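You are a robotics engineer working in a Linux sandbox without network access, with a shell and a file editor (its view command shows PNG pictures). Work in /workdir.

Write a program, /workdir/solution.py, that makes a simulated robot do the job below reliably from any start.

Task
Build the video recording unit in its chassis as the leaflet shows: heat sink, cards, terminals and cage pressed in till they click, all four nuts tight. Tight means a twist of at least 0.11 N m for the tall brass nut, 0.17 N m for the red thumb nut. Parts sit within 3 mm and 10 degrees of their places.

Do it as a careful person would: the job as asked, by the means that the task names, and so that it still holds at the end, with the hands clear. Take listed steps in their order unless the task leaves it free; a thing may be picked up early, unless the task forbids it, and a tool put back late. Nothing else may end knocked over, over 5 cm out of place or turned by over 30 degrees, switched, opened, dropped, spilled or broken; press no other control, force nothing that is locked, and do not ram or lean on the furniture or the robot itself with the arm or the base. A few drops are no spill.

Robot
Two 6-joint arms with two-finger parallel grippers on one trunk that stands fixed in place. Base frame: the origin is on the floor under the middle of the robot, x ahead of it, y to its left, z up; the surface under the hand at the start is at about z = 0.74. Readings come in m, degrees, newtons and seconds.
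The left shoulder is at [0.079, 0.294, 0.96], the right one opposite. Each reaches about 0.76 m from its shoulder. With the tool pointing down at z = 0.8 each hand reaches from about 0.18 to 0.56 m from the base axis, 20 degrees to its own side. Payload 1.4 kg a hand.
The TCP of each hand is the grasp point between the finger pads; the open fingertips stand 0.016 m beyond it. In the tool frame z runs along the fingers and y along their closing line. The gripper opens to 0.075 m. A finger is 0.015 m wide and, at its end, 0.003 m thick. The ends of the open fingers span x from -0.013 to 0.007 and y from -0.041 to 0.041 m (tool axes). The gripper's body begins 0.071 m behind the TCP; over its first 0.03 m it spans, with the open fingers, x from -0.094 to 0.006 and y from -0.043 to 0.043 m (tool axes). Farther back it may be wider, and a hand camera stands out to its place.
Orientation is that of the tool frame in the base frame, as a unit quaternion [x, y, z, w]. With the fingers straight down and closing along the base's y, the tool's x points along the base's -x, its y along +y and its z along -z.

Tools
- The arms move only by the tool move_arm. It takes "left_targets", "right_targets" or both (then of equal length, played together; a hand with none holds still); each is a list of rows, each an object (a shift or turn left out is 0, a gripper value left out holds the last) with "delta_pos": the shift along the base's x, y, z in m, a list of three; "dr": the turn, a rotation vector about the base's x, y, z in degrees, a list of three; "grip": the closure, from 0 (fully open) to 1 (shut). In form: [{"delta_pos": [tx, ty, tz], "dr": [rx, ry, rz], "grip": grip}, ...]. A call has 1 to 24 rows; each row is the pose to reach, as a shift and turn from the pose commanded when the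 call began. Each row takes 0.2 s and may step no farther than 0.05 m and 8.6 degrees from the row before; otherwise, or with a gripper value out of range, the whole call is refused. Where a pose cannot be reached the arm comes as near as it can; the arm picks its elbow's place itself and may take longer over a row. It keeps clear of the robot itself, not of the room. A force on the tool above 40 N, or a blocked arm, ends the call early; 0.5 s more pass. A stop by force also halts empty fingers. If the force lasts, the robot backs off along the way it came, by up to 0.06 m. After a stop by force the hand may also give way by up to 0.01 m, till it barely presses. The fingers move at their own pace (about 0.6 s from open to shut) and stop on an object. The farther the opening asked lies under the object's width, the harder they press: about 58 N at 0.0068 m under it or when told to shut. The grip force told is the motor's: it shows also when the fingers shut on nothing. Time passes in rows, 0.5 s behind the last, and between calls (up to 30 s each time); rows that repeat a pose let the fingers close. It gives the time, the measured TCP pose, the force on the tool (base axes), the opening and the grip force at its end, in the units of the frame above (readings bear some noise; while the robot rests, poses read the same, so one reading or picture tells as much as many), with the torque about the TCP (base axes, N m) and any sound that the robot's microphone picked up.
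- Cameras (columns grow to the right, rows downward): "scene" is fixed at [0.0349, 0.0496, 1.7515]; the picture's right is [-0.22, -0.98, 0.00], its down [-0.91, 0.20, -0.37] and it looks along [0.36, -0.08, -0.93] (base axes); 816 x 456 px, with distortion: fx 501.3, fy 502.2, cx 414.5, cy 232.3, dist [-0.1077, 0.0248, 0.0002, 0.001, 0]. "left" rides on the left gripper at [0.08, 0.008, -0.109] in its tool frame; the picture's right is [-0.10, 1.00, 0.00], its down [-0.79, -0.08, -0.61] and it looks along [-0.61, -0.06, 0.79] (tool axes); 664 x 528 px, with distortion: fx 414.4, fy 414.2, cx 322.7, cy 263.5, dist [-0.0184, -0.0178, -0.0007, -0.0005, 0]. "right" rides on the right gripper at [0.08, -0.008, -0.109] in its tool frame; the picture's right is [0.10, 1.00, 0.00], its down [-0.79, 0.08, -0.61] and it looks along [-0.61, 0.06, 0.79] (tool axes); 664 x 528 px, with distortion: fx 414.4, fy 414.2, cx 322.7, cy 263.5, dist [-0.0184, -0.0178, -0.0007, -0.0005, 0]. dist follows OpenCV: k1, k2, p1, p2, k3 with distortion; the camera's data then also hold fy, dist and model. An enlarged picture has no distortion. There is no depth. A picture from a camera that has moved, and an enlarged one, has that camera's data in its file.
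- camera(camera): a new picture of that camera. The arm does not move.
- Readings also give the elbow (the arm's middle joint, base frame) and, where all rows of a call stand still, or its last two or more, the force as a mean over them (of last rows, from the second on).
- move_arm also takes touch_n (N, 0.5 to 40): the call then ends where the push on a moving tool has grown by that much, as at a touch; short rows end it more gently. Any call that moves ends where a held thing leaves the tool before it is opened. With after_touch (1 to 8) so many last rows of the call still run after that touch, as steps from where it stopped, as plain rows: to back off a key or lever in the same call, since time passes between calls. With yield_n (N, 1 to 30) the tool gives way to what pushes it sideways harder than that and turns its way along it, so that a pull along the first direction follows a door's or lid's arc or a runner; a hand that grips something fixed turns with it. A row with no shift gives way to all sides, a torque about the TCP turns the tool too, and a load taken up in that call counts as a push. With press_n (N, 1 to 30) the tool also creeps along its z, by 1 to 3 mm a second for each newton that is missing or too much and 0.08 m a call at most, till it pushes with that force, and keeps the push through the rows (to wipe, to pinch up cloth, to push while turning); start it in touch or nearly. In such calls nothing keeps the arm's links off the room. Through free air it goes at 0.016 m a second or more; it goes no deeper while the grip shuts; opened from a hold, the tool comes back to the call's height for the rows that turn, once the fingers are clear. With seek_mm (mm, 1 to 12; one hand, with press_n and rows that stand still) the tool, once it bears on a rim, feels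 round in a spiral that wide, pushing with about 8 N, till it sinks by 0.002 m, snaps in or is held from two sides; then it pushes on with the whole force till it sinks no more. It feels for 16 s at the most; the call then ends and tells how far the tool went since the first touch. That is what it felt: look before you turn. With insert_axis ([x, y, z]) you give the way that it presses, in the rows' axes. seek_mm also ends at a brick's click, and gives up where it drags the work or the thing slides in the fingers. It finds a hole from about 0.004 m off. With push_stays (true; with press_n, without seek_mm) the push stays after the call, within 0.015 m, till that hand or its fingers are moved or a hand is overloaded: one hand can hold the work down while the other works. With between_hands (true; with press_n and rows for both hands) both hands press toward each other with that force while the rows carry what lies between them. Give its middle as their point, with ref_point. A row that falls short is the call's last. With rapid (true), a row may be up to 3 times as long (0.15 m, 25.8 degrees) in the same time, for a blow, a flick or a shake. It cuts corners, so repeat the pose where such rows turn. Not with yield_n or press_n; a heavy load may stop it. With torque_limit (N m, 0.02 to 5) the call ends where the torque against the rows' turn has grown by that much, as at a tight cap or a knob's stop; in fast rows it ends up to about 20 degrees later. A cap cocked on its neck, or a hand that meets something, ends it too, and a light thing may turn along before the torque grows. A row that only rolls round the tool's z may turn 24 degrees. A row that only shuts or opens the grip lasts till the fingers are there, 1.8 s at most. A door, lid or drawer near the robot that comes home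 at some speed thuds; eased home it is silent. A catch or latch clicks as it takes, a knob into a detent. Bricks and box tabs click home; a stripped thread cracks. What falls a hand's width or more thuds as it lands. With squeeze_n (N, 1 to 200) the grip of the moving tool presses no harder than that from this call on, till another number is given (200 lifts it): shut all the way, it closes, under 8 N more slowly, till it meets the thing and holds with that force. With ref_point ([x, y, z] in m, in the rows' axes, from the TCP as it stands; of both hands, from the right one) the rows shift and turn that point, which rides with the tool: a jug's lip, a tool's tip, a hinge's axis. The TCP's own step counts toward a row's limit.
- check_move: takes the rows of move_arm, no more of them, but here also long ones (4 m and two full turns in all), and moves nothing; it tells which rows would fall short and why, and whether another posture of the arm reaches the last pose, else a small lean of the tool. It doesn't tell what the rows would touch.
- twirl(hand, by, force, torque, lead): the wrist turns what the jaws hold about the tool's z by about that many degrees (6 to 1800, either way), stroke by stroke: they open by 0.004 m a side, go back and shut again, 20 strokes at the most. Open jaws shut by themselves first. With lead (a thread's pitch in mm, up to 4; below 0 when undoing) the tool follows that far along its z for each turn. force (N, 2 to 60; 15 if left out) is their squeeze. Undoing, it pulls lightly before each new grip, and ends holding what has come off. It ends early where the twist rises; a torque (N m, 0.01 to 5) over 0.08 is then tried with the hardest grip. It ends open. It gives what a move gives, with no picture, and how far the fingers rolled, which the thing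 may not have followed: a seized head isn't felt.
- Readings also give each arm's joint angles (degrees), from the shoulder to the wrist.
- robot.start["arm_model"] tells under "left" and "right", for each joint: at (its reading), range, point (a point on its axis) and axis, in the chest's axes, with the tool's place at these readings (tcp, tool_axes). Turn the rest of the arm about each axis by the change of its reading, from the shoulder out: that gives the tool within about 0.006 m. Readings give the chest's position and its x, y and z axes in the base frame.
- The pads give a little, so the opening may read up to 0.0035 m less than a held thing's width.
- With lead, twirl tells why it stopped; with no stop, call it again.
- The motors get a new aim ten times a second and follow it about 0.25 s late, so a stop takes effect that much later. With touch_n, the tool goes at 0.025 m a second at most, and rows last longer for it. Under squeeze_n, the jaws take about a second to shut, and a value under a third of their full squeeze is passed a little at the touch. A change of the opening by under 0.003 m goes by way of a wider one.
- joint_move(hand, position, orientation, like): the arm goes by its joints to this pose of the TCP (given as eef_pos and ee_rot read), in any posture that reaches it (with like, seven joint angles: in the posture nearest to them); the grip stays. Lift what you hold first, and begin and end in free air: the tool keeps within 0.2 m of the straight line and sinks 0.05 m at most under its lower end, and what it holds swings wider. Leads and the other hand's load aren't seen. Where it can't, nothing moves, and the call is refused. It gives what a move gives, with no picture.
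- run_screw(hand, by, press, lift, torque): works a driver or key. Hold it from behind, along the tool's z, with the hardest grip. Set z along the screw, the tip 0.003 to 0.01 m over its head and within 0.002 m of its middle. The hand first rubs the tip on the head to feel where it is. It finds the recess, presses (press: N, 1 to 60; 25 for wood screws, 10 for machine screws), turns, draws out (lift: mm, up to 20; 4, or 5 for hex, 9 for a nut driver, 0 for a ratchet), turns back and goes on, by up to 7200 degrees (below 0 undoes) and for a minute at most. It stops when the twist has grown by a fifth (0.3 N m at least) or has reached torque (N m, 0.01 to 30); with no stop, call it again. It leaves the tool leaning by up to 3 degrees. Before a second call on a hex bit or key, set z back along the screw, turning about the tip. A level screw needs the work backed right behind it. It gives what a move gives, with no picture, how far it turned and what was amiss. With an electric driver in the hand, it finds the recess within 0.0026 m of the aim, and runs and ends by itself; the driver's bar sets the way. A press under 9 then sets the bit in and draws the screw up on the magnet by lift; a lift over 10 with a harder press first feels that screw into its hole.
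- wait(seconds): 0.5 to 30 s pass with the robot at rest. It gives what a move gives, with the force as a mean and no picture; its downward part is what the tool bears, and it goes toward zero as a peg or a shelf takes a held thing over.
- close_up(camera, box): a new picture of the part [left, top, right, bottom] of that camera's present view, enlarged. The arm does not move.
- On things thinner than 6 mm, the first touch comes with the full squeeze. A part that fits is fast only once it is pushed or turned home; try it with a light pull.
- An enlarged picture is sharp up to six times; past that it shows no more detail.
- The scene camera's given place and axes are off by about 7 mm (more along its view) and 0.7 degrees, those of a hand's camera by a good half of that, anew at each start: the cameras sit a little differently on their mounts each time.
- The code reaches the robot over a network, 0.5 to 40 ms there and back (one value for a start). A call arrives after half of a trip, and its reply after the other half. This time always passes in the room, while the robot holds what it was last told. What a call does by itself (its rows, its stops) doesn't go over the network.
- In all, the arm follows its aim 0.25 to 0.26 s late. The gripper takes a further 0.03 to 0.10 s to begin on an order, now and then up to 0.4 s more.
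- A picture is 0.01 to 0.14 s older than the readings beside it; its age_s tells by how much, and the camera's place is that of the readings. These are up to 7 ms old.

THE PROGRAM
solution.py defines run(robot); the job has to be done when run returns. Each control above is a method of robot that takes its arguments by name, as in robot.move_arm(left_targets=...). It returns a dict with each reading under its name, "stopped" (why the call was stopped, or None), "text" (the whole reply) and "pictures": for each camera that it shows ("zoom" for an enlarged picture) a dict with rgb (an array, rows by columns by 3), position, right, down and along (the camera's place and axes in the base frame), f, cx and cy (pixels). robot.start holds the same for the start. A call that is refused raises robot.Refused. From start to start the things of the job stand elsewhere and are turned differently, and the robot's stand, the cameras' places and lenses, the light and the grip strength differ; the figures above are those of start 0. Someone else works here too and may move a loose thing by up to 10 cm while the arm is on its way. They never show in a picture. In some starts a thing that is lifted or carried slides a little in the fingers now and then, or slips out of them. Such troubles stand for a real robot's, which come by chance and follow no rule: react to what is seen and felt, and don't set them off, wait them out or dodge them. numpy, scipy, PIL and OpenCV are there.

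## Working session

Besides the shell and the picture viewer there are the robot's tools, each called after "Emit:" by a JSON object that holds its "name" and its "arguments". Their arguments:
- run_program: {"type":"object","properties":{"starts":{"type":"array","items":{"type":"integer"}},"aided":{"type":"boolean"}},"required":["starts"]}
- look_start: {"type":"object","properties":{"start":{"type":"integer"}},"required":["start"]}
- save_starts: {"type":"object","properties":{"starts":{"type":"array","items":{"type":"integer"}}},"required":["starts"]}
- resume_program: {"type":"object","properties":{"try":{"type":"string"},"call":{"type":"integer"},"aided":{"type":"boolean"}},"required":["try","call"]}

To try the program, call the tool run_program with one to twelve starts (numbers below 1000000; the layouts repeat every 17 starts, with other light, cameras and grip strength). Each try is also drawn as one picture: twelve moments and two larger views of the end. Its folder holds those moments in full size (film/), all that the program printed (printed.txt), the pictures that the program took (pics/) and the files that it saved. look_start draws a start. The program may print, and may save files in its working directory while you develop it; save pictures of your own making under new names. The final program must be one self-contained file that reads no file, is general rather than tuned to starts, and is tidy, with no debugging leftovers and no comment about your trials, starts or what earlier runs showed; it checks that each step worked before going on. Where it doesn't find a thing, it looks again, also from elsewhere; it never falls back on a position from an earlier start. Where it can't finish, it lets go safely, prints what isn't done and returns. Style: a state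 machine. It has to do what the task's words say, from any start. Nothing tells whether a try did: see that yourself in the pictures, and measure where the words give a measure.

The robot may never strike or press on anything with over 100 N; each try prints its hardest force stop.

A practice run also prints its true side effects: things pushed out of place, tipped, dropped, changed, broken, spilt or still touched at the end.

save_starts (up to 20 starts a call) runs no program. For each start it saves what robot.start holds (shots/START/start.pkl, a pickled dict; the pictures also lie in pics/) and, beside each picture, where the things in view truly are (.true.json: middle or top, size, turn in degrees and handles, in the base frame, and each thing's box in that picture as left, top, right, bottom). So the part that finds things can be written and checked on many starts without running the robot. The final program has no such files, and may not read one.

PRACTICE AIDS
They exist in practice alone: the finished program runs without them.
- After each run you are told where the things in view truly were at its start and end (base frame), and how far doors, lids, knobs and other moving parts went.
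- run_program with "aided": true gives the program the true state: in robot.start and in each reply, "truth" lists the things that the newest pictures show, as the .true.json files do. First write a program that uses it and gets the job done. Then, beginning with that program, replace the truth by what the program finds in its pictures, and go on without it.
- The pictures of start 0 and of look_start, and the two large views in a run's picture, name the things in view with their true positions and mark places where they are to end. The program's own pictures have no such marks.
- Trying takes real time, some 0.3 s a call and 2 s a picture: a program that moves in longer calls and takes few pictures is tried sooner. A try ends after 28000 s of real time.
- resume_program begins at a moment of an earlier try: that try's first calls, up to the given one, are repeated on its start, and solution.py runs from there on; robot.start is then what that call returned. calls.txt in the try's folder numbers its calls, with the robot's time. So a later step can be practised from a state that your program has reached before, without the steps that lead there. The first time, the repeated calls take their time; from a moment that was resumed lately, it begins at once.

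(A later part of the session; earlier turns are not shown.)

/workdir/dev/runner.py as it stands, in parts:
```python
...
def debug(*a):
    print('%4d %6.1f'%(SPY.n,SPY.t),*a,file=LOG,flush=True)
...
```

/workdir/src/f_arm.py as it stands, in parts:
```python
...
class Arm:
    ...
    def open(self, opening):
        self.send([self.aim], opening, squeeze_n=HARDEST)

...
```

```bash
cd /workdir && cat src/b_models.py; cat tmp/q5.py; cat dev/ed.py
```

```text
# ------------------------------------------------------------------------------------------------------ models

TABLE_Z, TABLE_FRONT = -10.0, -295.0
MAT = ((-254.3, 92.9), (-325.8, 291.5))
FLOOR_Z, BOARD_Z, PCB = 6.0, 10.0, 1.6
BOARD_AT = np.array([10.0, 35.0, BOARD_Z])
STUDS = ((30.0, -5.0), (-24.0, 75.0))
STUD_TOP = 21.0
POSTS = ((53.0, -24.5), (-53.0, -24.5))
SHOULDER_Z, POST_TOP = 82.0, 95.0
LID_Z, LID_HEIGHT = 20.0, 66.0


def at(x, y, z):
    return np.array([x, y, z], float)


def block(middle, size, z, colour, drawn=True):
    return box(span(middle[0], size[0]), span(middle[1], size[1]), z, colour, drawn)


def fence(middle, size, wall, z, colour):
    """Four plain walls of the given outer size."""
    (x, y), (a, b) = middle, size
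    return [solid for s in (-0.5, 0.5) for solid in (block((x + s * (a - wall), y), (wall, b), z, colour),
                                                     block((x, y + s * (b - wall)), (a - 2 * wall, wall), z, colour))]


def chassis_solids():
    floor = (FLOOR_Z, BOARD_Z)
    solids = [block((0, 0), (125, 185), (0, FLOOR_Z), "grey")]
    solids += fence((0, 0), (130, 190), 2.5, (0, 24.5), "black") + fence((0, 0), (146, 206), 7.7, (0, 6), "wood")
    for x, y in STUDS:
        solids += [barrel(at(x, y, FLOOR_Z), 3.8, 4, "brass"), barrel(at(x, y, BOARD_Z), 1.9, STUD_TOP - BOARD_Z - 1, "brass")]
    for x, y in POSTS:
        solids += [barrel(at(x, y, FLOOR_Z), 4.35, SHOULDER_Z - FLOOR_Z, "steel"),
                   barrel(at(x, y, SHOULDER_Z), 2.4, POST_TOP - SHOULDER_Z - 1, "steel")]
    for x, y in ((50, 79), (48, 41), (6, 35), (-30, -9), (-30, 29)):
        solids.append(barrel(at(x, y, FLOOR_Z), 3.8, floor[1] - floor[0], "black"))
    for s in (-1, 1):
        solids += [block((0, -60 + 29.1 * s), (60, 2.6), (FLOOR_Z, 15), "black"),
                   block((56.15 * s, -60), (2.6, 40), (FLOOR_Z, 15), "black")]
    solids += socket((-48, 40), (11.8, 41.7), (FLOOR_Z, 20), 2.1, 1.7, "black")
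    return solids + socket((-58, 40), (4.4, 41.7), (FLOOR_Z, 19.7), 2.1, 1.7, "black")


HOLDERS = {
    "power card": ((-170, 262.8), (43.8, 3.8), 10), "terminal a": ((-170, 202.8), (8.6, 24.5), 5),
    "terminal b": ((-170, 137.8), (8.6, 24.5), 5), "coin cell": ((-170, 77.8), (21.8, 5), 10),
    "fan": ((-132, 17.8), (11.8, 41.8), 6), "filter": ((-195, 17.8), (4.8, 41.8), 14),
    "memory card": ((-75, 167.8), (3.8, 55.8), 10), "disk a": ((-160, -157.2), (101.8, 16.8), 9.5),
    "disk b": ((-160, -222.2), (101.8, 16.8), 9.5)}


def holder_solids():
    solids = [block((32, y), (70, 6), (0, 7.7), "wood") for y in (199.8, 259.8)]
    for middle, opening, height in HOLDERS.values():
        solids += fence(middle, np.add(opening, 9.2), 4.6, (0, height), "wood")
    return solids


def board_model():
    def slot(middle, outer, top, colour):
        return socket(middle, np.subtract(outer, 5.2), (PCB, top), 2.6, 1.5, colour)

    solids = [block((0, 0), (94, 108), (0, PCB), "pcb"), block((-4, 4), (24, 24), (PCB, 2.5), "steel"),
              block((-3, -24), (7.5, 12), (PCB, 14.7), "yellow")]
    solids += [block((x, -24), (5.25, 12), (PCB, 14.7), "black") for x in (-9.375, 3.375)]
    solids += slot((-38, -8), (8.4, 60.4), 8.7, "white") + slot((10, 42), (48.4, 8.4), 8.6, "black")
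    solids += slot((-16, -40), (26, 9), 8.7, "black") + slot((-4, 4), (38.2, 38.2), 4.6, "black")
    solids += slot((36, 22), (11.3, 27.4), 7.4, "green") + slot((36, -10), (11.3, 27.4), 7.4, "green")
    chips = ((41, 46, 6, 6), (39, -42, 8, 10), (22, 12, 6, 10), (22, -6, 6, 8), (16, -22, 6, 8), (16, 29.5, 10, 7),
             (0, 29.5, 6, 7), (-16, 29.5, 8, 7), (-28, -0.5, 4, 19), (-38, -46, 10, 6))
    solids += [block(c[:2], c[2:], (PCB, 2.05), "black") for c in chips]
    return Model(solids, [ring(at(x, y, BOARD_Z + PCB) - BOARD_AT, r) for x, y in STUDS for r in (2.6, 5.1)])


def terminal_model():
    places = 4.52 * np.arange(-2, 3)
    return Model([block((0, 0), (9.85, 23.8), (6, 18.1), "green"), block((0, 0), (6, 22), (0, 6), "green")],
                 [ring(at(0, y, 18.2), 1.5, 2, 16) for y in places]
                 + [patch(x, span(y, 2.8), (8.2, 12.2)) for y in places for x in (-5, 5)], 0.6,
                 paints=[barrel(at(0, y, 17.5), 1.5, 1, "steel") for y in places]
                 + [block((0, y), (11, 2.8), (8.2, 12.2), "black") for y in places])


def cage_model():
    solids = [block((0, 0), (108, 54), (0, 2.3), "teal"), block((0, 0), (44, 3.8), (2.3, 40), "teal")]
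    return Model(solids + [s for y in (-16, 16) for s in socket((0, y), (102.2, 16.6), (2.3, 22), 2.8, 1.5, "teal")])


def lid_model():
    under, plate = SHOULDER_Z - LID_Z, LID_HEIGHT + 4
    solids = fence((0, 0), (137, 197), 2, (0, under), "black")
    solids += [block((0, 0), (137, 197), (under, LID_HEIGHT), "black"), block((0, 0), (28, 89.6), (LID_HEIGHT, plate), "steel")]
    solids += [block((6.3 * k, 0), (2.8, 89.6), (plate, 83), "steel") for k in range(-2, 3)]
    return Model(solids, [ring(at(x, y, LID_HEIGHT), 3.1) for x, y in POSTS], 2.0)


CHASSIS = Model(chassis_solids(), step=2.0)
FIXTURES = Model(holder_solids())
KIT = Model(CHASSIS.solids + FIXTURES.solids + [box(*MAT, (TABLE_Z, 0), "mat")], step=2.0)
SURROUNDINGS = Model([box((-30, 300), (318, 700), (TABLE_Z, 31), "tray"), box((-10, 280), (345, 700), (31, 55), "cloth"),
                      box((-272, 25), (-700, -362), (TABLE_Z, 31), "tray"), box((-255, 10), (-700, -385), (31, 55), "cloth"),
                      box((25, 400), (-700, -338), (TABLE_Z, 30), "cloth"),
                      Solid([(x, y, z) for x, z in ((117, TABLE_Z), (218, 260), (290, 260), (320, TABLE_Z)) for y in (-235, 196)], "paper")])
TRUNK = Model([box((-200, 145), (-380, 380), (500, 841), "trunk")]
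              + [barrel(at(60, y, 500), 78, 530, "trunk") for y in (-300, 300)])
TRUNK_EDGE = (165.0, 862.0)
TRUNK_SEEN = Model([box((-200, TRUNK_EDGE[0]), (-360, 360), (TRUNK_EDGE[1] - 15, TRUNK_EDGE[1]), "trunk")])
MODELS = {
    "board": board_model(),
    "brass nut": Model([barrel(at(0, 0, 0), 5.5, 13, "brass"), barrel(at(0, 0, 13), 7.75, 9, "brass")],
                       [ring(at(0, 0, z), 2.35) for z in (0, 22)], 0.6),
    "coin cell": Model([barrel(at(0, -1.6, 10), 10, 3.2, "steel", 1)], step=0.7),
    "heat sink": Model([block((0, 0), (32, 32), (0, 4.3), "steel")]
                       + [block((0, 30 * (k / 7 - 0.5)), (32, 2), (4.3, 18.3), "steel") for k in range(8)], step=1.0),
    "power card": Model([block((0, 0), (42, 2), (0, 32), "red"), block((0, 0), (16, 10), (10.8, 28.8), "yellow")]
                        + [block((x, 0), (6, 4.7), (10.8, 28.8), "black") for x in (-15, 15)], step=0.7),
    "memory card": Model([block((0, 0), (2, 54), (0, 28), "blue")]
                         + [block((0, 12.7 * (k - 1.5)), (4.4, 10), (10, 25), "black") for k in range(4)], step=1.0),
    "terminal": terminal_model(),
    "fan": Model([block((0, 0), (9.5, 39.7), (0.15, 39.85), "black")],
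                 [ring(at(x, 0, 20), r, 0) for x in (-4.85, 4.85) for r in (7.8, 18.5)], 1.0,
                 paints=[barrel(at(-6, 0, 20), 7.8, 12, "white", 0)]),
    "filter": Model([block((0, 0), (3, 40), (0, 56), "blue")], [patch(x, span(0, 34.5), (3, 42)) for x in (-1.5, 1.5)], 1.0,
                    paints=[block((0, 0), (4, 34.5), (3, 42), "steel")]),
    "cage": cage_model(),
    "disk": Model([block((0, 0), (100, 15), (0, 70), "black")], paints=[block((0, 0), (94, 16), (3, 67), "label")]),
    "lid": lid_model(),
    "red nut": Model([barrel(at(0, 0, 0), 5.8, 5, "red"), barrel(at(0, 0, 5), 11.8, 9, "red")],
                     [ring(at(0, 0, z), 2.85) for z in (0, 14)], 0.6)}

# The finger's sections from its tip back: z, the x of its slanted edge and its thickness.
FINGER = ((16, -5.2, 2.8), (0.5, -18.7, 5.4), (-11, -31.5, 7.4), (-34, -60, 17), (-47, -94, 23.5), (-68, -94, 23.5))
FINGER_FRONT, WIDEST = 6.0, 75.0
FINGER_TIP = np.array([(x, 0, FINGER[0][0]) for x in (FINGER[0][1], FINGER_FRONT)])


def finger_solids(width):
    return [Solid([(x, sign * (width / 2 + y), z) for z, back, thick in pair for x in (FINGER_FRONT, back) for y in (0, thick)],
                  "hand") for sign in (-1, 1) for pair in zip(FINGER, FINGER[1:])]


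def body_solids(side):
    eye = 8 * SIDES[side]
    cube = at(86, eye, -116) + np.array(list(itertools.product((-11.5, 11.5), repeat=3))) @ spin(37.6 * Y)
    return [box((-94, 6), (-43, 43), (-86, -56), "hand"), box((-94, -70), (-20, 20), (-112, -86), "hand"),
            barrel(at(-44, 0, -205), 30, 120, "hand"), box((-15, 80), span(eye, 11), (-122, -110), "hand"),
            Solid(cube, "hand")]


@functools.lru_cache(64)
def hand_cover(width):
    """What the hand hides from its own camera."""
    return Model(finger_solids(width) + [box((-94, 6), (-43 - width / 4, 43 + width / 4), (-86, -54), "hand")], halo=1.0)


def finger_outlines(width):
    """The lines that bound both fingers in the picture of their own camera."""
    lines = ([(-5.13, 0, 16), (-18.66, 0, 0.5), (-38.18, 1.96, -17), (-60.14, 0.16, -34)],
             [(6, 2.81, 15.36), (6, 7.41, -11.11), (6, 16.43, -33)], [(6, 2, 16), (6, 0, 16), (-5.13, 0, 16)])
    marks = [(np.array(line) + width / 2 * Y) * (1, sign, 1) for line in lines for sign in (-1, 1)]
    return Model([box((-1, 1), (-1, 1), (40, 41), "hand", False)], marks, 0.8)
import sys;sys.path.insert(0,'/workdir/dev')
from off import *
from builtins import print
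np.set_printoptions(suppress=True,linewidth=200)
j0=restore('/workdir/runs/029_start71/states/0936_plan.pkl')
j=restore('/workdir/runs/029_start71/states/0939_recover.pkl')
a=j0.arms['right'];m=j.now.move;rel=j.bench.relief()
print('errors',a.calibration.errors.round(1),'wary',a.wary)
tool=m.start@m.pick
T=above(a,rel,tool,24,hand_shell('right',WIDEST),5)
print('pick',(a.kit@tool)[:3,3].round(),'eye',(a.kit@tool@a.mount)[:3,3].round(),'above eye',(a.kit@T@a.mount)[:3,3].round(), behind_trunk(a,tool[None]))
goal=bent(a.readings(T),STRAIGHTEST)
legs=route(a,rel,goal)
qs=np.vstack([a.q]+[np.array(l) for l in legs]);print(qs.round())
pts=hand_outline('right')[0]
for A,B in zip(qs,qs[1:]):
    for q in np.linspace(A,B,12):
        W=a.kit@a.calibration.tool(q);p=apply(W,pts);d=np.maximum(p[:,0]-165,p[:,2]-862);k=d.argmin()
        print(trunk_room('right',q[None]).round(1),d.min().round(1),pts[k].round(),p[k].round(),W[:3,3].round())
    print()
b=j.arms['right'];print('stopped at',b.q.round(),(b.kit@b.T)[:3,3].round());p=apply(b.kit@b.T,pts);d=np.maximum(p[:,0]-165,p[:,2]-862);k=d.argmin();print(d.min(),pts[k],p[k],b.force)
def sub(f,a,b,n=1):
    s=open('/workdir/src/'+f).read();assert s.count(a)>=1,(f,a);open('/workdir/src/'+f,'w').write(s.replace(a,b) if n==0 else s.replace(a,b,n))
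def cut(f,a,b,new):
    s=open('/workdir/src/'+f).read();i=s.index(a);j=s.index(b,i) if b else len(s);open('/workdir/src/'+f,'w').write(s[:i]+new+s[j:])
```

```bash
cd /workdir && python - <<'E'
import glob,re,numpy as np
for f in sorted(glob.glob('runs/029_*/debug.txt')+glob.glob('runs/028_*/debug.txt')):
    L=open(f).read().split('\n');prev=None
    for i,l in enumerate(L):
        m=re.match(r'\s*(\d+)\s+([\d.]+)\s+settle \[(.*)\]',l)
        if m:
            v=np.linalg.norm([float(x) for x in m.group(3).split()])
            if prev and int(m.group(1))-prev[0]<=2 and v>max(4.5,0.6*prev[1]): print(f[5:16],m.group(1),round(prev[1],1),round(v,1),m.group(3),'|',L[i+1][:90])
            prev=(int(m.group(1)),v)
        elif 'UNSTEADY' not in l: prev=None
E
```

```text
028_start17 298 2.9 5.3 2.6 0.8 4.5 |  300  497.0      true [-165.0, -38.2, 46.0] yaw -90.0 tilt 1 [4.0, 89.0]
028_start20 90 20.0 18.6   2.1  12.2 -13.9 |   92  127.1      true [-163.0, -54.2, 65.0] yaw -91.0 tilt 7 [10.0, 121.0]
028_start20 99 6.9 5.8 -0.  -0.3  5.8 |  103  139.0      true [-171.0, -50.2, 76.0] yaw -89.0 tilt 5 [25.0, 128.0]
028_start20 138 11.8 12.0  2.5 -7.4 -9.1 |  139  171.8 MOVED right [ 0.1 -1.2 -0.7 -0.   0.2  0. ]
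028_start20 154 16.1 12.1 -3.1  4.  11.  |  156  183.5      true [-1.0, -1.2, 73.0] yaw -90.0 tilt 2 [28.0, 118.0]
028_start25 309 4.5 14.8  -0.6   0.8 -14.8 |  310  552.4    settle [ 0.2 -0.3  8.1] 1.0
028_start25 331 10.3 10.2 -9.2 -0.5 -4.4 |  335  587.5      true [-168.0, -209.2, 70.0] yaw -90.0 tilt 2 [26.0, 115.0]
028_start25 338 10.3 7.1 7.  0.9 0.7 |  340  592.2      true [-169.0, -208.2, 51.0] yaw -90.0 tilt 1 [8.0, 94.0]
028_start26 245 8.3 6.7 -2.  -0.6 -6.4 |  247  371.9 MOVED right [-0.5 -1.  -0.6  0.  -0.1 -0.1]
028_start26 375 5.7 5.6 0.7 0.7 5.5 |  379  572.0      true [54.0, -25.2, 92.0] yaw -69.0 tilt 0 [85.0, 99.0]
028_start35 73 13.6 9.6 1.9 1.3 9.3 |   77  115.3      true [-143.0, -188.2, 61.0] yaw 1.0 tilt 2 [16.0, 105.0]
028_start35 113 18.4 13.7  3.7 -2.7 12.9 |  114  171.7   !! move_arm left hand out of reach, approached as far as the arm can: row 23
028_start36 62 5.8 5.7  2.5 -1.1  5.  |   65  104.4 MOVED left [ 0.2 -1.1  0.8 -0.  -0.   0.1]
028_start36 366 4.1 5.1 -1.1  0.2  5.  |  367  479.2 MOVED right [-0.7 -1.1 -0.2  0.   0.  -0. ]
028_start41 131 18.3 16.8  3.8 -5.3 15.5 |  135  197.2      true [-2.0, 5.9, 145.0] yaw -89.0 tilt 4 [98.0, 192.0]
028_start41 283 5.0 5.2 1.8 0.3 4.9 |  284  367.6 == red nut [-53.  -24.5  86. ]
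028_start41 316 7.1 5.9  1.6 -0.   5.7 |  319  406.5      true [-53.0, -24.2, 97.0] yaw -176.0 tilt 0 [90.0, 104.0]
028_start47 146 7.5 5.5 2.1 3.6 3.6 |  148  216.7      true [-1.0, -5.1, 79.0] yaw -90.0 tilt 1 [36.0, 123.0]
028_start52 115 7.3 5.3 -1.6  1.  -5.  |  116  151.0    settle [0.7 0.3 3.4] 0.2
028_start53 297 9.3 7.8  6.  -2.2  4.4 |  299  416.2      true [-6.0, -5.2, 77.0] yaw -90.0 tilt 3 [31.0, 123.0]
028_start53 327 7.2 4.6 0.1 0.8 4.5 |  327  451.2   direct inf; pick [inf, np.float64(0.6)] seat [inf, inf]
028_start58 63 3.3 6.2 2.2 2.1 5.4 |   65   96.1      true [-3.0, -62.2, 38.0] yaw -90.0 tilt 1 [16.0, 59.0]
028_start58 143 18.1 16.5  4.6 -5.8 14.8 |  147  208.4      true [-7.0, 4.9, 129.0] yaw -89.0 tilt 2 [85.0, 172.0]
028_start64 303 9.5 6.0 3.2 0.1 5.1 |  307  453.4      true [0.0, -0.1, 144.0] yaw -90.0 tilt 1 [101.0, 188.0]
029_start68 88 2.3 5.1  3.1 -0.3  4.1 |   89  123.8    settle [-0.2  0.   0.7] 0.3
029_start68 463 3.4 6.8 -2.9  1.7 -5.9 |  465  825.5      true [7.0, 36.8, 40.0] yaw 90.0 tilt 2 [29.0, 50.0]
029_start68 468 6.2 5.0  2.3 -0.8  4.4 |  470  829.4      true [2.0, 40.8, 27.0] yaw 90.0 tilt 3 [16.0, 37.0]
029_start68 485 8.1 5.5  1.9 -0.1  5.2 |  486  849.5 == power card [20.  77.  11.6]
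029_start68 910 17.8 15.3  4.4 -6.8 13.  |  914 1403.7      true [-5.0, 4.8, 141.0] yaw -89.0 tilt 1 [99.0, 184.0]
029_start69 512 12.3 10.0  3.1 -1.4  9.4 |  515  911.6      true [-8.0, -4.1, 22.0] yaw -90.0 tilt 40 [7.0, 36.0]
029_start69 929 9.2 7.7 2.  1.3 7.3 |  931 1455.8      true [-4.0, -44.2, 64.0] yaw -90.0 tilt 1 [29.0, 100.0]
029_start69 1032 14.5 9.4  3.7 -1.6  8.5 | 1034 1602.5      true [-1.0, -43.2, 44.0] yaw -90.0 tilt 0 [9.0, 79.0]
029_start69 1099 10.4 15.3 14.   3.8 -5.  | 1100 1687.3   direct 34.6; pick [np.float64(2.9), np.float64(0.2)] seat [np.float64(23.5),
029_start69 1132 4.4 6.5  1.5 -0.6  6.3 | 1134 1739.5      true [-1.0, 1.9, 75.0] yaw -90.0 tilt 3 [29.0, 120.0]
029_start70 1218 9.2 5.7 -1.4 -0.  -5.5 | 1219 1800.4    settle [0.9 0.4 1.7] 0.4
029_start71 734 8.3 5.2  2.1 -1.   4.6 |  736 1203.5      true [-1.0, -44.2, 44.0] yaw -90.0 tilt 0 [9.0, 79.0]
029_start71 783 9.3 7.4 1.4 1.  7.2 |  785 1266.0      true [-9.0, -7.2, 75.0] yaw -90.0 tilt 0 [33.0, 117.0]
029_start72 786 6.0 4.9 1.5 2.3 4.1 |  788 1213.1      true [-3.0, -44.2, 67.0] yaw -90.0 tilt 0 [32.0, 103.0]
029_start72 882 7.4 7.2 0.8 2.4 6.7 |  884 1325.7      true [-1.0, -1.2, 76.0] yaw -90.0 tilt 1 [32.0, 119.0]
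029_start73 676 8.5 5.9  2.8 -1.3  5.  |  680 1148.0      true [41.0, 26.8, 40.0] yaw -91.0 tilt 1 [31.0, 50.0]
029_start73 821 6.7 5.0 1.6 0.3 4.7 |  823 1315.1      true [-4.0, -44.2, 67.0] yaw -90.0 tilt 0 [32.0, 103.0]
029_start73 854 5.6 4.9 2.  1.5 4.2 |  856 1349.3      true [-2.0, -43.2, 44.0] yaw -90.0 tilt 0 [9.0, 79.0]
029_start73 890 7.0 6.7 1.5 3.3 5.6 |  892 1392.1      true [-3.0, -1.1, 77.0] yaw -90.0 tilt 1 [33.0, 120.0]
029_start74 769 5.6 4.7 1.1 2.6 3.7 |  771 1246.2      true [-3.0, -2.2, 79.0] yaw -90.0 tilt 1 [36.0, 122.0]
029_start75 86 7.0 5.6  0.5 -1.   5.5 |   89  115.2      true [10.0, 34.8, 17.0] yaw -91.0 tilt 0 [10.0, 25.0]
029_start75 446 7.0 6.4  1.3 -2.2  5.9 |  449  844.6      true [-9.0, -5.1, 22.0] yaw -90.0 tilt 40 [7.0, 36.0]
029_start75 800 8.9 6.7 1.7 2.1 6.1 |  802 1311.9      true [-2.0, -43.2, 44.0] yaw -90.0 tilt 0 [9.0, 79.0]
029_start75 872 16.4 15.2  3.9 -4.4 14.  |  874 1403.9 UNSTEADY left [ 0.   0.4 -1.3  0.6 -0.1  0.2] [ 1.3 -0.1  2.9 -0.1 -0.4 -0.1]
029_start75 1107 8.9 9.4  1.6 -1.   9.2 | 1111 1817.3      true [-274.0, -188.2, -3.0] yaw -171.0 tilt 0 [-10.0, 4.0]
029_start77 751 7.2 5.1 4.2 1.1 2.7 |  754 1218.7      true [12.0, -40.2, 150.0] yaw -90.0 tilt 4 [112.0, 189.0]
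029_start78 654 6.8 6.9  1.6 -1.9  6.4 |  658 1064.7      true [-5.0, -42.2, 128.0] yaw -90.0 tilt 1 [92.0, 164.0]
029_start78 663 6.5 6.4  3.4 -1.4  5.2 |  665 1071.7      true [-5.0, -42.2, 66.0] yaw -90.0 tilt 1 [31.0, 102.0]
029_start78 718 6.5 6.2 3.2 2.6 4.6 |  720 1140.5      true [-2.0, -43.2, 44.0] yaw -90.0 tilt 0 [9.0, 79.0]
029_start79 136 16.5 14.5 -12.6   1.7  -7.  |  138  188.0    settle [-12.3   1.3  -5.9] 3.0
029_start79 138 14.5 13.7 -12.3   1.3  -5.9 |  144  195.6   at grip: miss [23.5 -2.8  4.1] 6.1 force [3.  0.8 1.4]
029_start79 148 15.0 12.8 12.1 -1.8  3.8 |  150  202.3 search left gains [42, 27] missing []
029_start79 932 7.1 7.3  1.9 -0.   7.  |  935 1358.9      true [-181.0, -3.2, 57.0] yaw -90.0 tilt 1 [13.0, 100.0]
029_start79 963 7.6 7.5  3.2 -1.8  6.5 |  965 1395.5      true [-4.0, 0.8, 76.0] yaw -90.0 tilt 1 [32.0, 119.0]
029_start81 798 7.0 8.1 1.9 4.4 6.5 |  800 1280.0      true [-2.0, -3.1, 76.0] yaw -90.0 tilt 1 [32.0, 119.0]
```

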